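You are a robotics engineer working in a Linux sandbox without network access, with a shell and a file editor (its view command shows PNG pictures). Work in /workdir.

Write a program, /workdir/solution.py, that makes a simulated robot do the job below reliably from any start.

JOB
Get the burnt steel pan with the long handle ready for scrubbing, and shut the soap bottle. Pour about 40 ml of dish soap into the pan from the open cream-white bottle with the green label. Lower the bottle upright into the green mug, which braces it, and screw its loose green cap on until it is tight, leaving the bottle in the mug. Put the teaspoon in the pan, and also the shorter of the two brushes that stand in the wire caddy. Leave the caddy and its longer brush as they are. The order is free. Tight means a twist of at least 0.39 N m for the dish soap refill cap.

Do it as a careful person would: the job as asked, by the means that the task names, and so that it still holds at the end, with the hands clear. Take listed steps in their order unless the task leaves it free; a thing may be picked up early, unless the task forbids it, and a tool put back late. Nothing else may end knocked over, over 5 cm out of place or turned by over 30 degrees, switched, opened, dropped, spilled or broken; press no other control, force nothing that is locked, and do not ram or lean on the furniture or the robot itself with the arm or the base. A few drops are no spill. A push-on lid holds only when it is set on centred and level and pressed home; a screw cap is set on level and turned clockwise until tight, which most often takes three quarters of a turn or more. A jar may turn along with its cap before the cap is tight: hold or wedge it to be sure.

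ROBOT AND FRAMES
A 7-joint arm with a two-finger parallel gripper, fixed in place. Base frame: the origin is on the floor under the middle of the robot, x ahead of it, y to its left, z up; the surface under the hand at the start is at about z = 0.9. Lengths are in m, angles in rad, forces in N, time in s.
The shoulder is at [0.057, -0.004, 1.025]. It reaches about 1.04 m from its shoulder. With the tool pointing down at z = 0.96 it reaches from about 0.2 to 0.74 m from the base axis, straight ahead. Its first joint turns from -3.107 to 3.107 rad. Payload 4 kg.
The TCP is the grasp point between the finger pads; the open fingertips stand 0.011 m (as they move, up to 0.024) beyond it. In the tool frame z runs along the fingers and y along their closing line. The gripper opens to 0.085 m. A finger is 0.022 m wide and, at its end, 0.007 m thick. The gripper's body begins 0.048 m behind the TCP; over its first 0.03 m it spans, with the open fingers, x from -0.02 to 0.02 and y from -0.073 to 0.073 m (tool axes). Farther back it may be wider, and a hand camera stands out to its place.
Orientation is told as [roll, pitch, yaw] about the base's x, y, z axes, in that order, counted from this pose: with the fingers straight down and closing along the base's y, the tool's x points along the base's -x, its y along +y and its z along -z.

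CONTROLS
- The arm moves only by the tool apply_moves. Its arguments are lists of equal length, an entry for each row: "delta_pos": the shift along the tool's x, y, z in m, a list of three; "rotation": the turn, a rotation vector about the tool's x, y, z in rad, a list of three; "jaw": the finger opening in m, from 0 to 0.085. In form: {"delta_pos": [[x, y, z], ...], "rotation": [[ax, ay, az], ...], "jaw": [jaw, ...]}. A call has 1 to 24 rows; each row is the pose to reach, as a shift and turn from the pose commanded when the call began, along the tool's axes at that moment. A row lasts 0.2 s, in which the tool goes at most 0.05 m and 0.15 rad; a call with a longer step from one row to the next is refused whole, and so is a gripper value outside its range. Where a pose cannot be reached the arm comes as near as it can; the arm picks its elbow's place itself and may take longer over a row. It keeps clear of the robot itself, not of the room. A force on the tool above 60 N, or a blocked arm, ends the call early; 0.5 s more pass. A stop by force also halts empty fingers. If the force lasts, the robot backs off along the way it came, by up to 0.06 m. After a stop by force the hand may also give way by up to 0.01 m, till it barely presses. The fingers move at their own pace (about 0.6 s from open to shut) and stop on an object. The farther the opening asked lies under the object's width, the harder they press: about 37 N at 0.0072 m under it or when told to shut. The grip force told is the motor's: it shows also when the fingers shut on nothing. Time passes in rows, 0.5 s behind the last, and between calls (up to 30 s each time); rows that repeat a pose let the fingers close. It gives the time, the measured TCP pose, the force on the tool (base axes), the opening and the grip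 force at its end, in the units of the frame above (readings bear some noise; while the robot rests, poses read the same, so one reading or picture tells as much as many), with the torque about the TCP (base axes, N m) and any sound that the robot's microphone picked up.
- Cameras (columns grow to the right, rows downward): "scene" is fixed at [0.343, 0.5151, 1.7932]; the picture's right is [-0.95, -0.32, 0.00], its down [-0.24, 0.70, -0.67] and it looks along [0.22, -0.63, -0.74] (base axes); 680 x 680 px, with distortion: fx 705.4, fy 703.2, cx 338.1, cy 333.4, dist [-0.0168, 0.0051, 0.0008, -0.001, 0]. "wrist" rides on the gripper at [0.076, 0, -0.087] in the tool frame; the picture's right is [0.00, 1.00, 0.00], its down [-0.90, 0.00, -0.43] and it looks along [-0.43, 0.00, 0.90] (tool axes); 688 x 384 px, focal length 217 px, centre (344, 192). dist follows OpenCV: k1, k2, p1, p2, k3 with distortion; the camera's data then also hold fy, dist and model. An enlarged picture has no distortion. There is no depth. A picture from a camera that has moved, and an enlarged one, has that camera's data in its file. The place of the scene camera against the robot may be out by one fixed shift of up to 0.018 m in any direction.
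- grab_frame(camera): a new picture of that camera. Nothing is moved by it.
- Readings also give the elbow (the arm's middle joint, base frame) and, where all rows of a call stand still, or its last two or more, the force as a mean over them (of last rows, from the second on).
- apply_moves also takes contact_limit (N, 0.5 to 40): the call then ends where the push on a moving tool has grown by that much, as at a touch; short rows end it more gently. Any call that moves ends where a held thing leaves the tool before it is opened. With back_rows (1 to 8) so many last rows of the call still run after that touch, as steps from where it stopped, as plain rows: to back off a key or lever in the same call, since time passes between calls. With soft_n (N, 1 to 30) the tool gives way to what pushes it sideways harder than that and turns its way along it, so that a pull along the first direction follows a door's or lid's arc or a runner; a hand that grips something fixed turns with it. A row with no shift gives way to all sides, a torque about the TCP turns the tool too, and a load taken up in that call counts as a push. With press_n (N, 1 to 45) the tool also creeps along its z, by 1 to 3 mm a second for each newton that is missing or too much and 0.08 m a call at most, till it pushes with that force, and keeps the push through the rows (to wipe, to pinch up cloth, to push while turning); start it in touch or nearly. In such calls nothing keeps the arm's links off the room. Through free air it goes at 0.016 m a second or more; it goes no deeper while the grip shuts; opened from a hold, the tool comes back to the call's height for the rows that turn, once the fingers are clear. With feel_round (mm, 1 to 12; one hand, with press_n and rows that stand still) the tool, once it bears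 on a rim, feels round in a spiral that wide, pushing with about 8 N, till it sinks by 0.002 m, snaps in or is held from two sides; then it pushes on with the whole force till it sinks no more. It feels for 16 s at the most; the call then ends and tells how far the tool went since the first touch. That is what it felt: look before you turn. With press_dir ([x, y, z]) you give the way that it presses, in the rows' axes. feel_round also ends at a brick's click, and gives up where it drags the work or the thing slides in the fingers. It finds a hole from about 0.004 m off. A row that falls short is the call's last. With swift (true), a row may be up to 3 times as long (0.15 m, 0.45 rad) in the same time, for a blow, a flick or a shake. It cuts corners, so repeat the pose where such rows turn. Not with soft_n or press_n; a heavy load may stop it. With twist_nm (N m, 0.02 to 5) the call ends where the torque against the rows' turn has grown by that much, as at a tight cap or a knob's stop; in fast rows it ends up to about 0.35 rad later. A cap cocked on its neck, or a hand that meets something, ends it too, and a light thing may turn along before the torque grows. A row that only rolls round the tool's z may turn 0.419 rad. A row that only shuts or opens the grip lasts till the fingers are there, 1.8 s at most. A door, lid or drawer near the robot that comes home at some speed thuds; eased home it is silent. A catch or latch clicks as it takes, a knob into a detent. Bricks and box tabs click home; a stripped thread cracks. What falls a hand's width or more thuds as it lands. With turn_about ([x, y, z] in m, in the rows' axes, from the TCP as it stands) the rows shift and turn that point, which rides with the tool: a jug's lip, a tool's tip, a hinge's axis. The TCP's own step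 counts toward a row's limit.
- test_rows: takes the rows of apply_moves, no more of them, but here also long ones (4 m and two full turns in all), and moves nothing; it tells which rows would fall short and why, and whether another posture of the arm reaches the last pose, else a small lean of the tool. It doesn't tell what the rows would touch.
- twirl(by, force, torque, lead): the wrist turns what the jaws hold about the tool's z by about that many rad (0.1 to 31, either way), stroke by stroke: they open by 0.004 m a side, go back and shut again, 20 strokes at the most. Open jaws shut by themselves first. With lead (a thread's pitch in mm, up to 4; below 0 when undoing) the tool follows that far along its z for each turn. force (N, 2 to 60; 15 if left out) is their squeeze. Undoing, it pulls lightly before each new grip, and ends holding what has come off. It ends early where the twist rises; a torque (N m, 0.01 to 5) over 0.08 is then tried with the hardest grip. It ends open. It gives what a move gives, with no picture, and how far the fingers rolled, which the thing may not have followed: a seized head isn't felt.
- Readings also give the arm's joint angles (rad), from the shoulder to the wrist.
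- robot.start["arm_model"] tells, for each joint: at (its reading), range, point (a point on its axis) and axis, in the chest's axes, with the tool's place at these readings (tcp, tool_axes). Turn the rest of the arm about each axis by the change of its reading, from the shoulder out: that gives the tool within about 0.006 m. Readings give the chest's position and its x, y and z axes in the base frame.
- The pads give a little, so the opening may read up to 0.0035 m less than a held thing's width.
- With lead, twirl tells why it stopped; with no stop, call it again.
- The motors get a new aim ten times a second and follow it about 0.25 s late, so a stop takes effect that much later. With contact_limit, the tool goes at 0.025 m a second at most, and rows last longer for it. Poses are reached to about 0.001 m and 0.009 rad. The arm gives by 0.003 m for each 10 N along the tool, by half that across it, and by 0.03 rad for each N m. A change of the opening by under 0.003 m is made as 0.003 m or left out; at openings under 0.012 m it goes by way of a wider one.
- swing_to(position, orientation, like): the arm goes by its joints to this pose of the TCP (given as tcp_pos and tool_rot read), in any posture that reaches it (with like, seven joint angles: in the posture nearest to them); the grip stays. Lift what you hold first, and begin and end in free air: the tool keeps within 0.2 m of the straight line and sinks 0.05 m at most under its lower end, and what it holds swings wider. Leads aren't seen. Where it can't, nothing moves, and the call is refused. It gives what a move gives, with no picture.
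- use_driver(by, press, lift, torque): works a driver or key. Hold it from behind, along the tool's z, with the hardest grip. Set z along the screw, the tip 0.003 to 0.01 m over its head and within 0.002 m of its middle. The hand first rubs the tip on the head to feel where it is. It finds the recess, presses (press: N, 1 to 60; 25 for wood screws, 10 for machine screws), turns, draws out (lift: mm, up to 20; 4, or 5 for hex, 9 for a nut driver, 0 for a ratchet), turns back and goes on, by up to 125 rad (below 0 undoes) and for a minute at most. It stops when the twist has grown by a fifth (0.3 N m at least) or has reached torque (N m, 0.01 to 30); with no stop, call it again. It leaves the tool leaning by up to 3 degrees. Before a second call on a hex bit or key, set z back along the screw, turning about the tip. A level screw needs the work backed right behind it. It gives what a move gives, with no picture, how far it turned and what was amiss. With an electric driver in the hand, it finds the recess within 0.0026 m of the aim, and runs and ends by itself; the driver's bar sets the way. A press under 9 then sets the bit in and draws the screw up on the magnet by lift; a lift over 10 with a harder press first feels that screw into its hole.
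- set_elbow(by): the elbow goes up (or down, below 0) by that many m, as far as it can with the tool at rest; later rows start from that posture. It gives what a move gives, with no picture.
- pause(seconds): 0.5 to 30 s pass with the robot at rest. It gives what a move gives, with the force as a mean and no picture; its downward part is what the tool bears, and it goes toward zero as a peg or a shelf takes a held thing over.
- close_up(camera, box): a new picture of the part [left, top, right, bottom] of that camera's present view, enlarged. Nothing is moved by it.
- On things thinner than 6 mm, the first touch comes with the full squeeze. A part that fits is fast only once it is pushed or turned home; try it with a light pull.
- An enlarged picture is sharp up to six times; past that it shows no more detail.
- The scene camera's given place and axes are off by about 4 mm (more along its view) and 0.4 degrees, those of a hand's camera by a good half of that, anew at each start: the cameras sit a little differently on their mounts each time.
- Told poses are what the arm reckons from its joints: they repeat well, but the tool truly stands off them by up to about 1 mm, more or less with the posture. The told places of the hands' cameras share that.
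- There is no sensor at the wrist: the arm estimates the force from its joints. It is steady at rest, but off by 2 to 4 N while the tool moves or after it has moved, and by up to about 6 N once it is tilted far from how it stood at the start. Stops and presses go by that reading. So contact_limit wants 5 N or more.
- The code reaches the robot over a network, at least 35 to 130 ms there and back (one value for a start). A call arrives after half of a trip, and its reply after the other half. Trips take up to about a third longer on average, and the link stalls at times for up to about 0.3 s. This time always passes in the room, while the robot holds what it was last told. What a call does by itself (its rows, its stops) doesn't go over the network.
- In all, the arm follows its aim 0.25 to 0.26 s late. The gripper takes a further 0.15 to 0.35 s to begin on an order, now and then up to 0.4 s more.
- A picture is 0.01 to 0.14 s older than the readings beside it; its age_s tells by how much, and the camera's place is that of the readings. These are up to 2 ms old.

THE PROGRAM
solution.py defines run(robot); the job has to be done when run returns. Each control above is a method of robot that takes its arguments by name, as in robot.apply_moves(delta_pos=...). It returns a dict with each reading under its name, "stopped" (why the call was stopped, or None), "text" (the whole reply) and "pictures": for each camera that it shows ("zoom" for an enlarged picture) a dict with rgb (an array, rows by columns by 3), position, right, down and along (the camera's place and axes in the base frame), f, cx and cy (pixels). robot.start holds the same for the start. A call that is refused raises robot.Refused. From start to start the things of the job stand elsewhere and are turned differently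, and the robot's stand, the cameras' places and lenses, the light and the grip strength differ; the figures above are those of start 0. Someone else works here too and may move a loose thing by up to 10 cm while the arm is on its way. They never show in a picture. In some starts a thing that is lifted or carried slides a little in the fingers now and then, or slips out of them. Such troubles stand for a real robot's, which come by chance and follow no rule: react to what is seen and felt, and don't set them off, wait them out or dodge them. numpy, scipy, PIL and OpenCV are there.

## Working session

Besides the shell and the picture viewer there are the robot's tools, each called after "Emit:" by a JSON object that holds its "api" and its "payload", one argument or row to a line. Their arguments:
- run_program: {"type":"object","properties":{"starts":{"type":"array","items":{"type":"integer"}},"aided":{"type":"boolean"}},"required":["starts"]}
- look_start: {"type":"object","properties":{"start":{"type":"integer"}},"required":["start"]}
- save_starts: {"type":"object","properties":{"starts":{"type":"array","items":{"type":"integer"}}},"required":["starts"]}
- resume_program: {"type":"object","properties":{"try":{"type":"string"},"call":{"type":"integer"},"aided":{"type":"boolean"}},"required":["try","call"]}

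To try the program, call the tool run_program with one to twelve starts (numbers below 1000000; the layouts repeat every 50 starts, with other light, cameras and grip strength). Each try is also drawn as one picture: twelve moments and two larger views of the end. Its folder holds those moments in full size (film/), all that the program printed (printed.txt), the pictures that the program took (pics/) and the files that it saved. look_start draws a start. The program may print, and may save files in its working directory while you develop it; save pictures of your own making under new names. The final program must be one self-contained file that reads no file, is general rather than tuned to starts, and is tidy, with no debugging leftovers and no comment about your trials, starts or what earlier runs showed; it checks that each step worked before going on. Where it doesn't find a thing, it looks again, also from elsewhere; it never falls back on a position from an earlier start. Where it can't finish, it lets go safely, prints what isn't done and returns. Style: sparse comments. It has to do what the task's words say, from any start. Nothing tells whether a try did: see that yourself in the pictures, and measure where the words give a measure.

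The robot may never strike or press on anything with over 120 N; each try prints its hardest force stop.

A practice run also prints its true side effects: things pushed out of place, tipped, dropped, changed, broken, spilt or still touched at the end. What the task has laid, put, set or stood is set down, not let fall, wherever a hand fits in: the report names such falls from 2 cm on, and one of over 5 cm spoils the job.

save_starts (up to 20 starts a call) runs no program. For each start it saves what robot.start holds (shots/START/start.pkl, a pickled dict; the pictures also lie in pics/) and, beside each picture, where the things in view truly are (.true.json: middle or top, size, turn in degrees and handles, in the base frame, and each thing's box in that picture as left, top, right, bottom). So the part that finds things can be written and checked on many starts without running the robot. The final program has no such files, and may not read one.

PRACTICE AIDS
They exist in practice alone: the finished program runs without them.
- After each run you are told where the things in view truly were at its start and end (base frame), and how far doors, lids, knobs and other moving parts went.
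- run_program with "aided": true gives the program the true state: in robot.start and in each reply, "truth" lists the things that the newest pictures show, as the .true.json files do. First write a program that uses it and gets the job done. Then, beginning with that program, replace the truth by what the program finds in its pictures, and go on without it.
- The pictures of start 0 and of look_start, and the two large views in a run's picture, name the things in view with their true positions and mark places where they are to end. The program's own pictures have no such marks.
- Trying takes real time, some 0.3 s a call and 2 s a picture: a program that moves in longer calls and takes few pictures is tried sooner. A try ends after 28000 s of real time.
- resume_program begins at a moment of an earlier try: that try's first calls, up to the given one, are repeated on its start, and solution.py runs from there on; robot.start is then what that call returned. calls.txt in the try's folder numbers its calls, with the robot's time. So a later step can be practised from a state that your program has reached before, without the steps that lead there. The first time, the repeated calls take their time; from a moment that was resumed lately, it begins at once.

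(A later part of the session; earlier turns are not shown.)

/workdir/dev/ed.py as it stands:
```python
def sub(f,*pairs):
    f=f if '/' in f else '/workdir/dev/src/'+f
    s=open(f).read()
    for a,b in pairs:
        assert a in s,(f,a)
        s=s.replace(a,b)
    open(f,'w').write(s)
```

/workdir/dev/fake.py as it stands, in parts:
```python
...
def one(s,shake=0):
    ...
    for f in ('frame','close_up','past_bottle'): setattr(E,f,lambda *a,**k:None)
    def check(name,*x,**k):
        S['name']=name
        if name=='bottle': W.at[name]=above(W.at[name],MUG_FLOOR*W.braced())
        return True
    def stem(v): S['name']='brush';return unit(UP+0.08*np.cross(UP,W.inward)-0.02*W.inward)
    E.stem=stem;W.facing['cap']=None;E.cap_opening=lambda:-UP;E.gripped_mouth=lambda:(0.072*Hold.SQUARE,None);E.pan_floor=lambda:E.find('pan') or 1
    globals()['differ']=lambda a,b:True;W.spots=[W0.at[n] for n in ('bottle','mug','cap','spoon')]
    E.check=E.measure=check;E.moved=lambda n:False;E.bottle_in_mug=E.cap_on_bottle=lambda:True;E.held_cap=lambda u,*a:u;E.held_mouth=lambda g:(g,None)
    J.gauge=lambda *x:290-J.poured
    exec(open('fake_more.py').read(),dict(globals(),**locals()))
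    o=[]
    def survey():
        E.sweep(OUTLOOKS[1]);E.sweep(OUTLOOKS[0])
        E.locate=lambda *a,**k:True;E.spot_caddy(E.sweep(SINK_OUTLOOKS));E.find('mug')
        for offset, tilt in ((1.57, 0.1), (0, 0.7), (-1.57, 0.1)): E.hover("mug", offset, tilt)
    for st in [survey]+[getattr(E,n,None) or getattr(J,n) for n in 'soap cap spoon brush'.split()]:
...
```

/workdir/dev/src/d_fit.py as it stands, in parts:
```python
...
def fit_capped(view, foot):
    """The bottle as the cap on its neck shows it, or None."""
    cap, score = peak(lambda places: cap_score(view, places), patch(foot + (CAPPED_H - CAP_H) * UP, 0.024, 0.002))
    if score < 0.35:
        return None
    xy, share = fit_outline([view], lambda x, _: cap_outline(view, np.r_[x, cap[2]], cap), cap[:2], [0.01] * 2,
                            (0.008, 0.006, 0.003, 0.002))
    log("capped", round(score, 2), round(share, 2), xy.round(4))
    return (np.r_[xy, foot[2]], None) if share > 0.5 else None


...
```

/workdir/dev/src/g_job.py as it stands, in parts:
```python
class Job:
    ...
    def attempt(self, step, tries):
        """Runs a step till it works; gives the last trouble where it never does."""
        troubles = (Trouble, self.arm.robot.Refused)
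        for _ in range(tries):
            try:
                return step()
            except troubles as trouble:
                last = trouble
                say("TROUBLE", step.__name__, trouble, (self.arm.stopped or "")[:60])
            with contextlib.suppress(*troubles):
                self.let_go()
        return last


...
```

```bash
cd /workdir/dev; export OMP_NUM_THREADS=1; cat > /tmp/e.py <<'E'
from ed import *
sub('d_fit.py',
('''0.024, 0.002))
    if score < 0.35:''','''0.024, 0.002))
    if score < 0.7:'''),
('''None) if share > 0.5 else None''','''None) if share > 0.4 else None'''))
sub('g_job.py',('''troubles = (Trouble, self.arm.robot.Refused)''','''troubles = (Trouble, ValueError, self.arm.robot.Refused)'''))
E
PYTHONPATH=. python3 /tmp/e.py; sed -i 's/E.bottle_in_mug=E.cap_on_bottle=lambda:True/E.bottle_in_mug=lambda:True;E.cap_on_bottle=lambda:apart(W.at["cap"],W.at["bottle"])<0.03/' fake.py; python3 fake.py "range(1,50,4)" 2>&1 | tail -20; cat src/[a-g]_*.py rec.py > ../solution.py
```

```text
1  57/2 63/5 102/2 34/1 41/3 
5  55/2 61/4 105/3 32/2 43/3 
9  53/2 62/6 104/3 32/2 41/3 
13  55/2 61/5 104/3 26/1 41/3 
17  53/2 61/7 111/5 26/1 40/4 
21  57/2 63/5 104/2 27/1 40/3 
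25  54/2 64/6 104/3 36/2 41/3 
29  54/3 61/7 106/6 29/2 43/6 
33  56/2 62/7 99/3 30/3 38/4 
37  59/2 64/7 102/4 28/2 44/3 
41  53/2 61/6 99/3 30/3 40/2 
45  52/3 60/5 98/3 34/2 40/4 
49  56/2 62/7 105/3 31/2 40/4 
```

Emit:
{"api": "run_program", "payload": {
  "starts": [325,326,327,329,330,332,334,336,338,339],
  "aided": true
}}

```text
start 325: the program ran to its end; ended at 507 s after 297 calls; force stops 0; side effects: none; picture: runs/037_start325/film.png
truly, at the start (base frame, m): dish soap refill bottle middle [0.7, -0.112, 0.995], turned -22.0 degrees; burnt milk pan middle [0.856, -0.271, 0.949], turned -88.0 degrees; used mug middle [0.271, -0.281, 0.947], turned 87.0 degrees; used teaspoon middle [0.554, -0.191, 0.907], turned -8.0 degrees; coconut fibre pot brush middle [0.813, 0.185, 1.004], turned 130.0 degrees; dish soap refill cap middle [0.53, -0.1, 0.909], turned -90.0 degrees
truly, at the end (base frame, m): dish soap refill bottle middle [0.266, -0.305, 1.002], turned -67.0 degrees; burnt milk pan middle [0.856, -0.271, 0.949], turned -88.0 degrees; used mug middle [0.27, -0.287, 0.947], turned 80.0 degrees; used teaspoon middle [0.859, -0.214, 0.943], turned -4.0 degrees; coconut fibre pot brush middle [0.869, -0.187, 0.96], turned 114.0 degrees; soap pump middle [0.841, 0.077, 1.051], slid to -0.0 (shut 0.0, open 0.011); pump collar middle [0.848, 0.077, 0.985], turned -91.0 degrees; soap dispenser middle [0.848, 0.077, 0.98], turned -91.0 degrees; wire hanging clip middle [0.796, 0.117, 0.935], turned -90.0 degrees; clip jaw middle [0.772, 0.116, 0.924], turned to -0.0 degrees (shut -20.0, open 24.0); wooden dish brush middle [0.859, 0.191, 1.03], turned 146.0 degrees; wire sink caddy middle [0.854, 0.135, 0.958], turned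 -90.0 degrees; greasy dinner plate middle [0.625, -0.47, 0.912], turned -90.0 degrees; striped knitted scrubber middle [0.779, 0.12, 0.86], its own corners [[0.776, 0.163, 0.813], [0.777, 0.088, 0.805], [0.785, 0.077, 0.906], [0.777, 0.151, 0.914]], 14% lying open
truly, parts that move: tap spout turns from 0 (shut) to 55 (open) degrees: 0 at the start, 0 to 0 on the way, 0 at the end; cutlery unit drawer slides from 0 (shut) to 565 (open) mm: 0 at the start, 0 to 0 on the way, 0 at the end; soap pump slides from 0 (shut) to 11 (open) mm: -0 at the start, -0 to -0 on the way, -0 at the end; clip jaw turns from -20 (shut) to 24 (open) degrees: -0 at the start, -0 to -0 on the way, -0 at the end; tap lever turns from 0 (shut) to 18 (open) degrees: 0 at the start, 0 to 0 on the way, 0 at the end; tap heat hub turns from 0 (shut) to 70 (open) degrees: -0 at the start, -0 to -0 on the way, -0 at the end
standing 295.1 0.0
dose -1 100 3.9 32 296.4 218.9 False
TROUBLE soap the dose is not measured out 
standing 262.1 33.0
dose -1 47 4.1 5 252.6 247.5 True
hollow 0.28 None
cap on [ 0.3  0.3 -9.3] [ 0.5 -0.  26.4]
twists [-0.04 -0.07 -0.03  0.02  0.15  0.1   0.  ] 10
twists [0.16 0.53 0.47 0.65 0.4  0.54 0.47] 18
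TROUBLE spoon the spoon did not come up with the hand stopped in row 4: the held thing left the tool; the commande

start 326: the program ran to its end; ended at 383 s after 229 calls; force stops 0; side effects: none; picture: runs/037_start326/film.png
truly, at the start (base frame, m): dish soap refill bottle middle [0.589, -0.112, 0.995], turned -47.0 degrees; burnt milk pan middle [0.763, -0.125, 0.949], turned 90.0 degrees; used mug middle [0.267, -0.308, 0.947], turned -150.0 degrees; used teaspoon middle [0.551, -0.248, 0.907], turned -137.0 degrees; coconut fibre pot brush middle [0.763, 0.185, 1.004], turned 130.0 degrees; dish soap refill cap middle [0.48, -0.1, 0.909], turned -90.0 degrees; soap pump middle [0.791, 0.076, 1.051], slid to -0.0 (shut 0.0, open 0.011)
truly, at the end (base frame, m): dish soap refill bottle middle [0.284, -0.299, 1.002], turned -111.0 degrees; burnt milk pan middle [0.763, -0.125, 0.949], turned 90.0 degrees; used mug middle [0.268, -0.307, 0.947], turned -153.0 degrees; used teaspoon middle [0.763, -0.224, 0.944], turned 162.0 degrees; coconut fibre pot brush middle [0.774, -0.196, 0.957], turned 115.0 degrees; soap pump middle [0.791, 0.077, 1.051], slid to -0.0 (shut 0.0, open 0.011); pump collar middle [0.798, 0.076, 0.985], turned -91.0 degrees; soap dispenser middle [0.798, 0.076, 0.98], turned -91.0 degrees; wire hanging clip middle [0.747, 0.117, 0.935], turned -90.0 degrees; clip jaw middle [0.723, 0.116, 0.924], turned to -0.0 degrees (shut -20.0, open 24.0); greasy dinner plate middle [0.575, -0.47, 0.912], turned -90.0 degrees; wire sink caddy middle [0.805, 0.134, 0.958], turned -90.0 degrees; wooden dish brush middle [0.81, 0.19, 1.03], turned 145.0 degrees; striped knitted scrubber middle [0.729, 0.12, 0.86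], its own corners [[0.726, 0.163, 0.813], [0.727, 0.087, 0.805], [0.735, 0.077, 0.906], [0.728, 0.151, 0.915]], 15% lying open; used teacup middle [0.8, -0.565, 0.931], turned -60.0 degrees; dish soap refill cap middle [0.284, -0.299, 1.092], turned -84.0 degrees
truly, parts that move: soap pump slides from 0 (shut) to 11 (open) mm: -0 at the start, -0 to -0 on the way, -0 at the end; tap spout turns from 0 (shut) to 55 (open) degrees: 0 at the start, 0 to 0 on the way, 0 at the end; cutlery unit drawer slides from 0 (shut) to 565 (open) mm: 0 at the start, 0 to 0 on the way, 0 at the end; clip jaw turns from -20 (shut) to 24 (open) degrees: -0 at the start, -0 to -0 on the way, -0 at the end; tap lever turns from 0 (shut) to 18 (open) degrees: 0 at the start, 0 to 0 on the way, 0 at the end; tap heat hub turns from 0 (shut) to 70 (open) degrees: -0 at the start, -0 to -0 on the way, -0 at the end
standing 295.8 0.0
dose -1 97 4.5 33 295.1 261.5 True
dose -1 48 3.3 5 260.8 253.2 True
hollow 0.32 None
cap on [-0.3  1.  -9.8] [ 0.6 -0.  26.5]
twists [-0.05  0.04  0.07  0.05  0.04  0.01 -0.07] 10
twists [0.49 0.43 0.51 0.39 0.48 0.67 0.7 ] 18

start 327: the program ran to its end; ended at 366 s after 224 calls; force stops 0; side effects: none; picture: runs/037_start327/film.png
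truly, at the start (base frame, m): dish soap refill bottle middle [0.585, -0.018, 0.995], turned 19.0 degrees; burnt milk pan middle [0.763, -0.075, 0.949], turned 90.0 degrees; used mug middle [0.246, -0.259, 0.947], turned -19.0 degrees; used teaspoon middle [0.529, -0.205, 0.907], turned -59.0 degrees; coconut fibre pot brush middle [0.763, 0.235, 1.004], turned 130.0 degrees; dish soap refill cap middle [0.48, -0.05, 0.909], turned -90.0 degrees
truly, at the end (base frame, m): dish soap refill bottle middle [0.23, -0.254, 1.002], turned -62.0 degrees; burnt milk pan middle [0.763, -0.075, 0.949], turned 90.0 degrees; used mug middle [0.246, -0.261, 0.947], turned -22.0 degrees; used teaspoon middle [0.775, -0.177, 0.947], turned 169.0 degrees; coconut fibre pot brush middle [0.773, -0.145, 0.957], turned 122.0 degrees; soap pump middle [0.791, 0.126, 1.051], slid to -0.0 (shut 0.0, open 0.011); pump collar middle [0.798, 0.126, 0.985], turned -91.0 degrees; soap dispenser middle [0.798, 0.126, 0.98], turned -91.0 degrees; wire hanging clip middle [0.747, 0.167, 0.935], turned -90.0 degrees; clip jaw middle [0.723, 0.166, 0.924], turned to -0.0 degrees (shut -20.0, open 24.0); greasy dinner plate middle [0.575, -0.42, 0.912], turned -90.0 degrees; wire sink caddy middle [0.805, 0.184, 0.958], turned -90.0 degrees; wooden dish brush middle [0.81, 0.24, 1.03], turned 145.0 degrees; striped knitted scrubber middle [0.729, 0.17, 0.86], its own corners [[0.726, 0.213, 0.813], [0.727, 0.137, 0.805], [0.735, 0.126, 0.906], [0.728, 0.201, 0.915]], 15% lying open; used teacup middle [0.8, -0.515, 0.931], turned -60.0 degrees
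truly, parts that move: tap spout turns from 0 (shut) to 55 (open) degrees: 0 at the start, 0 to 0 on the way, 0 at the end; soap pump slides from 0 (shut) to 11 (open) mm: -0 at the start, -0 to -0 on the way, -0 at the end; cutlery unit drawer slides from 0 (shut) to 565 (open) mm: 0 at the start, 0 to 0 on the way, 0 at the end; clip jaw turns from -20 (shut) to 24 (open) degrees: -0 at the start, -0 to -0 on the way, -0 at the end; tap lever turns from 0 (shut) to 18 (open) degrees: 0 at the start, 0 to 0 on the way, 0 at the end; tap heat hub turns from 0 (shut) to 70 (open) degrees: -0 at the start, -0 to -0 on the way, -0 at the end
standing 295.1 0.0
dose -1 101 3.9 33 297.0 259.6 True
hollow 0.31 None
cap on [-0.2  0.1 -9.8] [ 0.6 -0.  27. ]
twists [0.22 0.17 0.13 0.01 0.17 0.13 0.16] 10
twists [0.31 0.42 0.5  0.55 0.52 0.58 0.54] 18

start 329: the program ran to its end; ended at 391 s after 215 calls; force stops 0; side effects: none; picture: runs/037_start329/film.png
truly, at the start (base frame, m): dish soap refill bottle middle [0.616, -0.045, 0.995], turned -134.0 degrees; burnt milk pan middle [0.763, -0.075, 0.949], turned 90.0 degrees; used mug middle [0.376, -0.037, 0.947], turned -21.0 degrees; used teaspoon middle [0.623, -0.186, 0.907], turned 72.0 degrees; coconut fibre pot brush middle [0.763, 0.235, 1.004], turned 130.0 degrees; dish soap refill cap middle [0.48, -0.05, 0.909], turned -90.0 degrees; greasy dinner plate middle [0.575, -0.42, 0.912], turned -90.0 degrees
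truly, at the end (base frame, m): dish soap refill bottle middle [0.359, -0.03, 1.002], turned -168.0 degrees; burnt milk pan middle [0.763, -0.075, 0.949], turned 90.0 degrees; used mug middle [0.375, -0.038, 0.947], turned -27.0 degrees; used teaspoon middle [0.769, -0.173, 0.945], turned 170.0 degrees; coconut fibre pot brush middle [0.774, -0.144, 0.957], turned 123.0 degrees; soap pump middle [0.791, 0.127, 1.051], slid to -0.0 (shut 0.0, open 0.011); pump collar middle [0.798, 0.127, 0.985], turned -91.0 degrees; soap dispenser middle [0.798, 0.127, 0.98], turned -91.0 degrees; wire hanging clip middle [0.747, 0.167, 0.935], turned -90.0 degrees; clip jaw middle [0.722, 0.166, 0.924], turned to -0.0 degrees (shut -20.0, open 24.0); dish soap refill cap middle [0.359, -0.03, 1.092], turned -42.0 degrees; greasy dinner plate middle [0.575, -0.42, 0.912], turned -90.0 degrees; wire sink caddy middle [0.805, 0.184, 0.958], turned -90.0 degrees; wooden dish brush middle [0.81, 0.241, 1.03], turned 145.0 degrees; striped knitted scrubber middle [0.729, 0.17, 0.86], its own corners [[0.726, 0.213, 0.813], [0.728, 0.138, 0.805], [0.735, 0.127, 0.906], [0.727, 0.201, 0.914]], 14% lying open; used teacup middle [0.8, -0.515, 0.931], turned -60.0 degrees
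truly, parts that move: tap spout turns from 0 (shut) to 55 (open) degrees: 0 at the start, 0 to 0 on the way, 0 at the end; soap pump slides from 0 (shut) to 11 (open) mm: -0 at the start, -0 to -0 on the way, -0 at the end; cutlery unit drawer slides from 0 (shut) to 565 (open) mm: 0 at the start, 0 to 0 on the way, 0 at the end; clip jaw turns from -20 (shut) to 24 (open) degrees: -0 at the start, -0 to -0 on the way, -0 at the end; tap lever turns from 0 (shut) to 18 (open) degrees: 0 at the start, 0 to 0 on the way, 0 at the end; tap heat hub turns from 0 (shut) to 70 (open) degrees: -0 at the start, -0 to -0 on the way, -0 at the end
standing 293.2 0.0
dose -1 108 3.1 33 294.5 258.3 True
dose -1 36 4.3 3 259.6 253.8 True
hollow 0.26 None
cap on [ 0.3 -0.2 -9.6] [ 2.7  0.  26.1]
twists [ 0.07  0.03  0.09  0.04 -0.09  0.03 -0.13] 10
twists [0.45 0.31 0.23 0.36 0.5  0.46 0.4 ] 20

start 330: the program ran to its end; ended at 566 s after 396 calls; force stops 0; side effects: refill/cap is still touched; picture: runs/037_start330/film.png
truly, at the start (base frame, m): dish soap refill bottle middle [0.578, -0.11, 0.995], turned -137.0 degrees; burnt milk pan middle [0.763, -0.125, 0.949], turned 90.0 degrees; used mug middle [0.229, -0.368, 0.947], turned -98.0 degrees; used teaspoon middle [0.524, -0.234, 0.907], turned 165.0 degrees; coconut fibre pot brush middle [0.762, 0.185, 1.004], turned 130.0 degrees; dish soap refill cap middle [0.48, -0.1, 0.909], turned -90.0 degrees
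truly, at the end (base frame, m): dish soap refill bottle middle [0.23, -0.35, 1.002], turned -174.0 degrees; burnt milk pan middle [0.763, -0.125, 0.949], turned 90.0 degrees; used mug middle [0.228, -0.368, 0.947], turned -97.0 degrees; used teaspoon middle [0.759, -0.214, 0.941], turned 165.0 degrees; coconut fibre pot brush middle [0.773, -0.194, 0.959], turned 104.0 degrees; soap pump middle [0.793, 0.078, 1.051], slid to -0.0 (shut 0.0, open 0.011); pump collar middle [0.8, 0.077, 0.985], turned -93.0 degrees; soap dispenser middle [0.8, 0.077, 0.98], turned -93.0 degrees; clip jaw middle [0.723, 0.117, 0.925], turned to -0.0 degrees (shut -20.0, open 24.0); wire hanging clip middle [0.748, 0.118, 0.935], turned -90.0 degrees; greasy dinner plate middle [0.575, -0.47, 0.912], turned -90.0 degrees; wire sink caddy middle [0.808, 0.135, 0.958], turned -91.0 degrees; wooden dish brush middle [0.814, 0.19, 1.03], turned 144.0 degrees; striped knitted scrubber middle [0.728, 0.12, 0.861], its own corners [[0.725, 0.163, 0.814], [0.726, 0.088, 0.807], [0.736, 0.078, 0.907], [0.728, 0.152, 0.915]], 17% lying open; used teacup middle [0.8, -0.565, 0.931], turned -60.0 degrees
truly, parts that move: tap spout turns from 0 (shut) to 55 (open) degrees: 0 at the start, 0 to 0 on the way, 0 at the end; soap pump slides from 0 (shut) to 11 (open) mm: -0 at the start, -0 to -0 on the way, -0 at the end; cutlery unit drawer slides from 0 (shut) to 565 (open) mm: 0 at the start, 0 to 0 on the way, 0 at the end; clip jaw turns from -20 (shut) to 24 (open) degrees: -0 at the start, -0 to -0 on the way, -0 at the end; tap lever turns from 0 (shut) to 18 (open) degrees: 0 at the start, 0 to 0 on the way, 0 at the end; tap heat hub turns from 0 (shut) to 70 (open) degrees: -0 at the start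, -0 to -0 on the way, -0 at the end
standing 299.6 0.0
dose -1 99 4.3 33 300.2 265.9 True
dose -1 40 4.7 4 266.5 272.3 True
dose -1 60 3.5 9 272.3 264.6 True
dose -1 47 1.9 3 265.9 264.0 True
hollow 0.32 None
TROUBLE cap the arm was stopped on its way stopped in row 9: the held thing left the tool; the commande
JUMP 147 cap/set_cap/right_cap/find:cap/confirm:cap/hover:cap/travel/move cap [0.207, -0.129, 0.941] [0.033, -0.079, 0.749] 180
TROUBLE cap the cap was not found 
TROUBLE cap the cap was not found 
TROUBLE cap the cap was not found 
TROUBLE cap the cap was not found 
TROUBLE cap the cap was not found 
Not done: screwing the cap on (the cap was not found).

start 332: the program ran to its end; ended at 788 s after 457 calls; force stops 0; side effects: none; picture: runs/037_start332/film.png
truly, at the start (base frame, m): dish soap refill bottle middle [0.672, -0.126, 0.995], turned 125.0 degrees; burnt milk pan middle [0.877, -0.239, 0.949], turned -80.0 degrees; used mug middle [0.366, -0.36, 0.947], turned 88.0 degrees; used teaspoon middle [0.647, -0.264, 0.907], turned 38.0 degrees; coconut fibre pot brush middle [0.813, 0.135, 1.004], turned 130.0 degrees; dish soap refill cap middle [0.53, -0.15, 0.909], turned -90.0 degrees
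truly, at the end (base frame, m): dish soap refill bottle middle [0.367, -0.379, 1.002], turned -136.0 degrees; burnt milk pan middle [0.877, -0.239, 0.949], turned -80.0 degrees; used mug middle [0.369, -0.361, 0.947], turned 85.0 degrees; used teaspoon middle [0.885, -0.182, 0.946], turned -171.0 degrees; coconut fibre pot brush middle [0.875, -0.153, 0.958], turned 155.0 degrees; soap pump middle [0.841, 0.026, 1.051], slid to -0.0 (shut 0.0, open 0.011); pump collar middle [0.848, 0.026, 0.985], turned -91.0 degrees; soap dispenser middle [0.848, 0.026, 0.98], turned -91.0 degrees; wooden dish brush middle [0.86, 0.14, 1.03], turned 146.0 degrees; wire hanging clip middle [0.797, 0.067, 0.935], turned -90.0 degrees; clip jaw middle [0.773, 0.066, 0.924], turned to -0.0 degrees (shut -20.0, open 24.0); wire sink caddy middle [0.855, 0.084, 0.958], turned -90.0 degrees; striped knitted scrubber middle [0.779, 0.07, 0.86], its own corners [[0.776, 0.113, 0.813], [0.777, 0.037, 0.805], [0.785, 0.026, 0.906], [0.778, 0.101, 0.915]], 15% lying open; wooden chopping board middle [0.931, 0.21, 1.093], turned -90.0 degrees; tap lever middle [0.832, 0.23, 1.033], turned to 0.0 degrees (shut 0.0, open 18.0); tap heat hub middle [0.82, 0.255, 0.997], turned to -0.0 degrees (shut 0.0, open 70.0)
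truly, parts that move: tap spout turns from 0 (shut) to 55 (open) degrees: 0 at the start, 0 to 0 on the way, 0 at the end; cutlery unit drawer slides from 0 (shut) to 565 (open) mm: 0 at the start, 0 to 0 on the way, 0 at the end; soap pump slides from 0 (shut) to 11 (open) mm: -0 at the start, -0 to -0 on the way, -0 at the end; clip jaw turns from -20 (shut) to 24 (open) degrees: -0 at the start, -0 to -0 on the way, -0 at the end; tap lever turns from 0 (shut) to 18 (open) degrees: 0 at the start, 0 to 0 on the way, 0 at the end; tap heat hub turns from 0 (shut) to 70 (open) degrees: -0 at the start, -0 to -0 on the way, -0 at the end
standing 295.1 0.0
TROUBLE soap the pan has been moved 
standing 293.9 1.3
TROUBLE soap the pan has been moved 
standing 295.8 -0.6
TROUBLE soap the pan has been moved 
standing 295.1 0.0
TROUBLE soap the pan has been moved 
standing 295.1 0.0
TROUBLE soap the pan has been moved 
standing 295.1 0.0
TROUBLE soap the pan has been moved 
standing 295.1 0.0
TROUBLE soap the pan has been moved 
standing 295.1 0.0
dose 1 102 3.7 33 295.1 260.8 True
dose 1 44 3.9 4 260.2 252.6 True
hollow 0.29 None
cap on [-0.2  1.2 -9.8] [-0.3  0.  26.8]
twists [0.08 0.07 0.21 0.31 0.07 0.23 0.15] 11
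twists [0.43 0.43 0.45 0.56 0.56 0.72 0.61] 19

start 334: the program ran to its end; ended at 378 s after 201 calls; force stops 0; side effects: none; picture: runs/037_start334/film.png
truly, at the start (base frame, m): dish soap refill bottle middle [0.561, -0.14, 0.995], turned -61.0 degrees; burnt milk pan middle [0.756, -0.147, 0.949], turned 87.0 degrees; used mug middle [0.322, -0.297, 0.947], turned -154.0 degrees; used teaspoon middle [0.532, -0.255, 0.907], turned -2.0 degrees; coconut fibre pot brush middle [0.763, 0.185, 1.004], turned 130.0 degrees; tap spout middle [0.673, 0.368, 1.193], turned to 0.0 degrees (shut 0.0, open 55.0); dish soap refill cap middle [0.48, -0.1, 0.909], turned -90.0 degrees; wooden dish brush middle [0.81, 0.19, 1.03], turned 146.0 degrees; soap pump middle [0.791, 0.076, 1.051], slid to -0.0 (shut 0.0, open 0.011); clip jaw middle [0.723, 0.116, 0.924], turned to -0.0 degrees (shut -20.0, open 24.0); tap lever middle [0.782, 0.28, 1.033], turned to 0.0 degrees (shut 0.0, open 18.0); pump collar middle [0.798, 0.076, 0.985], turned -91.0 degrees; wire hanging clip middle [0.747, 0.117, 0.935], turned -90.0 degrees; tap heat hub middle [0.77, 0.305, 0.997], turned to -0.0 degrees (shut 0.0, open 70.0); soap dispenser middle [0.798, 0.076, 0.98], turned -91.0 degrees
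truly, at the end (base frame, m): dish soap refill bottle middle [0.336, -0.289, 1.002], turned -116.0 degrees; burnt milk pan middle [0.756, -0.147, 0.949], turned 87.0 degrees; used mug middle [0.32, -0.296, 0.947], turned -157.0 degrees; used teaspoon middle [0.758, -0.247, 0.947], turned 163.0 degrees; coconut fibre pot brush middle [0.762, -0.217, 0.957], turned 116.0 degrees; soap pump middle [0.791, 0.078, 1.051], slid to -0.0 (shut 0.0, open 0.011); pump collar middle [0.798, 0.077, 0.985], turned -91.0 degrees; soap dispenser middle [0.798, 0.077, 0.98], turned -91.0 degrees; greasy dinner plate middle [0.575, -0.47, 0.912], turned -90.0 degrees; dish soap refill cap middle [0.336, -0.289, 1.092], turned -76.0 degrees; clip jaw middle [0.723, 0.117, 0.924], turned to -0.0 degrees (shut -20.0, open 24.0); wire hanging clip middle [0.747, 0.118, 0.935], turned -90.0 degrees; wire sink caddy middle [0.805, 0.135, 0.958], turned -90.0 degrees; wooden dish brush middle [0.81, 0.191, 1.03], turned 145.0 degrees; used teacup middle [0.8, -0.565, 0.931], turned -60.0 degrees; striped knitted scrubber middle [0.728, 0.12, 0.86], its own corners [[0.726, 0.163, 0.813], [0.727, 0.088, 0.805], [0.735, 0.077, 0.906], [0.727, 0.151, 0.915]], 14% lying open
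truly, parts that move: tap spout turns from 0 (shut) to 55 (open) degrees: 0 at the start, 0 to 0 on the way, 0 at the end; soap pump slides from 0 (shut) to 11 (open) mm: -0 at the start, -0 to -0 on the way, -0 at the end; clip jaw turns from -20 (shut) to 24 (open) degrees: -0 at the start, -0 to -0 on the way, -0 at the end; tap lever turns from 0 (shut) to 18 (open) degrees: 0 at the start, 0 to 0 on the way, 0 at the end; tap heat hub turns from 0 (shut) to 70 (open) degrees: -0 at the start, -0 to -0 on the way, -0 at the end; cutlery unit drawer slides from 0 (shut) to 565 (open) mm: 0 at the start, 0 to 0 on the way, 0 at the end
standing 293.9 0.0
dose -1 97 4.5 33 294.5 253.2 True
hollow 0.31 None
cap on [-0.1  0.2 -9.6] [ 0.9 -0.  22.8]
twists [-0.04  0.09  0.23  0.09  0.08  0.04  0.06] 10
twists [0.5  0.52 0.49 0.41 0.39 0.63 0.53] 18

start 336: the program ran to its end; ended at 399 s after 222 calls; force stops 0; side effects: none; picture: runs/037_start336/film.png
truly, at the start (base frame, m): dish soap refill bottle middle [0.61, -0.062, 0.995], turned -10.0 degrees; burnt milk pan middle [0.813, -0.075, 0.949], turned 90.0 degrees; used mug middle [0.367, -0.133, 0.947], turned 48.0 degrees; used teaspoon middle [0.572, -0.146, 0.907], turned 173.0 degrees; coconut fibre pot brush middle [0.813, 0.235, 1.004], turned 130.0 degrees; dish soap refill cap middle [0.53, -0.05, 0.909], turned -90.0 degrees
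truly, at the end (base frame, m): dish soap refill bottle middle [0.352, -0.146, 1.002], turned -54.0 degrees; burnt milk pan middle [0.813, -0.075, 0.949], turned 90.0 degrees; used mug middle [0.366, -0.134, 0.947], turned 42.0 degrees; used teaspoon middle [0.813, -0.174, 0.944], turned 170.0 degrees; coconut fibre pot brush middle [0.823, -0.145, 0.957], turned 124.0 degrees; soap pump middle [0.841, 0.128, 1.051], slid to -0.0 (shut 0.0, open 0.011); pump collar middle [0.848, 0.128, 0.985], turned -91.0 degrees; soap dispenser middle [0.848, 0.128, 0.98], turned -91.0 degrees; wire hanging clip middle [0.797, 0.168, 0.935], turned -90.0 degrees; clip jaw middle [0.773, 0.167, 0.924], turned to -0.0 degrees (shut -20.0, open 24.0); greasy dinner plate middle [0.625, -0.42, 0.912], turned -90.0 degrees; wooden dish brush middle [0.86, 0.242, 1.03], turned 145.0 degrees; wire sink caddy middle [0.855, 0.185, 0.958], turned -90.0 degrees; used teacup middle [0.85, -0.515, 0.931], turned -60.0 degrees; striped knitted scrubber middle [0.779, 0.171, 0.86], its own corners [[0.775, 0.214, 0.813], [0.778, 0.138, 0.805], [0.785, 0.128, 0.906], [0.777, 0.202, 0.914]], 13% lying open; dish soap refill cap middle [0.352, -0.146, 1.092], turned -53.0 degrees
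truly, parts that move: tap spout turns from 0 (shut) to 55 (open) degrees: 0 at the start, 0 to 0 on the way, 0 at the end; cutlery unit drawer slides from 0 (shut) to 565 (open) mm: 0 at the start, 0 to 0 on the way, 0 at the end; soap pump slides from 0 (shut) to 11 (open) mm: -0 at the start, -0 to -0 on the way, -0 at the end; clip jaw turns from -20 (shut) to 24 (open) degrees: -0 at the start, -0 to -0 on the way, -0 at the end; tap lever turns from 0 (shut) to 18 (open) degrees: 0 at the start, 0 to 0 on the way, 0 at the end; tap heat hub turns from 0 (shut) to 70 (open) degrees: -0 at the start, -0 to -0 on the way, -0 at the end
standing 292.6 0.0
dose -1 101 3.9 33 291.3 247.5 True
hollow 0.33 None
cap on [-0.3  0.1 -9.7] [ 1.1 -0.  27.4]
twists [ 0.07  0.18  0.11 -0.04 -0.01  0.14  0.07] 10
twists [0.46 0.57 0.43 0.61 0.56 0.57 0.49] 18
TROUBLE spoon the spoon did not come up with the hand stopped in row 4: the held thing left the tool; the commande

start 338: the program ran to its end; ended at 393 s after 226 calls; force stops 0; side effects: none; picture: runs/037_start338/film.png
truly, at the start (base frame, m): dish soap refill bottle middle [0.63, -0.182, 0.995], turned -102.0 degrees; burnt milk pan middle [0.871, -0.147, 0.949], turned 66.0 degrees; used mug middle [0.422, -0.325, 0.947], turned -79.0 degrees; used teaspoon middle [0.56, -0.29, 0.907], turned -10.0 degrees; coconut fibre pot brush middle [0.813, 0.185, 1.004], turned 130.0 degrees; dish soap refill cap middle [0.53, -0.1, 0.909], turned -90.0 degrees
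truly, at the end (base frame, m): dish soap refill bottle middle [0.417, -0.308, 1.002], turned -157.0 degrees; burnt milk pan middle [0.871, -0.147, 0.949], turned 66.0 degrees; used mug middle [0.42, -0.325, 0.947], turned -81.0 degrees; used teaspoon middle [0.845, -0.24, 0.945], turned 167.0 degrees; coconut fibre pot brush middle [0.85, -0.212, 0.956], turned 127.0 degrees; soap pump middle [0.841, 0.078, 1.051], slid to -0.0 (shut 0.0, open 0.011); pump collar middle [0.848, 0.077, 0.985], turned -91.0 degrees; soap dispenser middle [0.848, 0.077, 0.98], turned -91.0 degrees; dish soap refill cap middle [0.417, -0.308, 1.092], turned -80.0 degrees; clip jaw middle [0.772, 0.117, 0.924], turned to -0.0 degrees (shut -20.0, open 24.0); wire hanging clip middle [0.796, 0.118, 0.935], turned -90.0 degrees; greasy dinner plate middle [0.625, -0.47, 0.912], turned -90.0 degrees; wooden dish brush middle [0.859, 0.191, 1.03], turned 145.0 degrees; wire sink caddy middle [0.855, 0.135, 0.958], turned -90.0 degrees; striped knitted scrubber middle [0.779, 0.12, 0.86], its own corners [[0.776, 0.163, 0.813], [0.778, 0.088, 0.805], [0.785, 0.077, 0.906], [0.777, 0.151, 0.914]], 14% lying open
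truly, parts that move: tap spout turns from 0 (shut) to 55 (open) degrees: 0 at the start, 0 to 0 on the way, 0 at the end; soap pump slides from 0 (shut) to 11 (open) mm: -0 at the start, -0 to -0 on the way, -0 at the end; clip jaw turns from -20 (shut) to 24 (open) degrees: -0 at the start, -0 to -0 on the way, -0 at the end; tap lever turns from 0 (shut) to 18 (open) degrees: 0 at the start, 0 to 0 on the way, 0 at the end; tap heat hub turns from 0 (shut) to 70 (open) degrees: -0 at the start, -0 to -0 on the way, -0 at the end
standing 293.9 0.0
dose -1 103 3.5 32 294.5 257.0 True
hollow 0.28 None
cap on [ 0.5  0.2 -9.6] [ 0.8 -0.  27.3]
twists [-0.07 -0.11 -0.14 -0.03 -0.06 -0.09 -0.14] 10
twists [0.32 0.47 0.59 0.35 0.29 0.31 0.38] 19
JUMP 154 spoon/take_rod:spoon/close_in:spoon/feel/go spoon [0.56, -0.29, 0.907] [0.557, -0.229, 0.907] 18
TROUBLE spoon the spoon was not where the hand went for it

start 339: the program ran to its end; ended at 405 s after 228 calls; force stops 0; side effects: none; picture: runs/037_start339/film.png
truly, at the start (base frame, m): dish soap refill bottle middle [0.643, -0.229, 0.995], turned -107.0 degrees; burnt milk pan middle [0.881, -0.09, 0.949], turned 74.0 degrees; used mug middle [0.333, -0.059, 0.947], turned 61.0 degrees; used teaspoon middle [0.523, -0.175, 0.907], turned -77.0 degrees; coconut fibre pot brush middle [0.812, 0.235, 1.004], turned 130.0 degrees; dish soap refill cap middle [0.53, -0.05, 0.909], turned -90.0 degrees
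truly, at the end (base frame, m): dish soap refill bottle middle [0.326, -0.074, 1.002], turned -124.0 degrees; burnt milk pan middle [0.881, -0.09, 0.949], turned 74.0 degrees; used mug middle [0.335, -0.059, 0.947], turned 58.0 degrees; used teaspoon middle [0.862, -0.178, 0.94], turned 176.0 degrees; coconut fibre pot brush middle [0.87, -0.154, 0.959], turned 120.0 degrees; soap pump middle [0.841, 0.128, 1.051], slid to -0.0 (shut 0.0, open 0.011); pump collar middle [0.848, 0.127, 0.985], turned -91.0 degrees; soap dispenser middle [0.848, 0.127, 0.98], turned -91.0 degrees; wire hanging clip middle [0.797, 0.168, 0.935], turned -90.0 degrees; clip jaw middle [0.772, 0.167, 0.924], turned to -0.0 degrees (shut -20.0, open 24.0); greasy dinner plate middle [0.625, -0.42, 0.912], turned -90.0 degrees; wooden dish brush middle [0.86, 0.242, 1.03], turned 145.0 degrees; wire sink caddy middle [0.855, 0.185, 0.958], turned -90.0 degrees; striped knitted scrubber middle [0.779, 0.17, 0.86], its own corners [[0.776, 0.213, 0.813], [0.778, 0.138, 0.805], [0.785, 0.127, 0.906], [0.777, 0.202, 0.914]], 14% lying open; dish soap refill cap middle [0.326, -0.074, 1.092], turned -53.0 degrees; used teacup middle [0.85, -0.515, 0.931], turned -60.0 degrees
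truly, parts that move: tap spout turns from 0 (shut) to 55 (open) degrees: 0 at the start, 0 to 0 on the way, 0 at the end; soap pump slides from 0 (shut) to 11 (open) mm: -0 at the start, -0 to -0 on the way, -0 at the end; clip jaw turns from -20 (shut) to 24 (open) degrees: -0 at the start, -0 to -0 on the way, -0 at the end; tap lever turns from 0 (shut) to 18 (open) degrees: 0 at the start, 0 to 0 on the way, 0 at the end; tap heat hub turns from 0 (shut) to 70 (open) degrees: -0 at the start, -0 to -0 on the way, -0 at the end
standing 296.4 0.0
dose -1 96 4.7 33 296.4 267.2 True
dose -1 51 4.7 7 266.5 262.7 True
dose -1 50 3.5 5 257.0 248.8 True
hollow 0.33 None
cap on [-0.4  0.1 -9.8] [ 0.3  0.  27. ]
twists [0.07 0.09 0.22 0.09 0.07 0.17 0.07] 10
twists [0.56 0.5  0.45 0.62 0.72 0.43 0.47] 18
```

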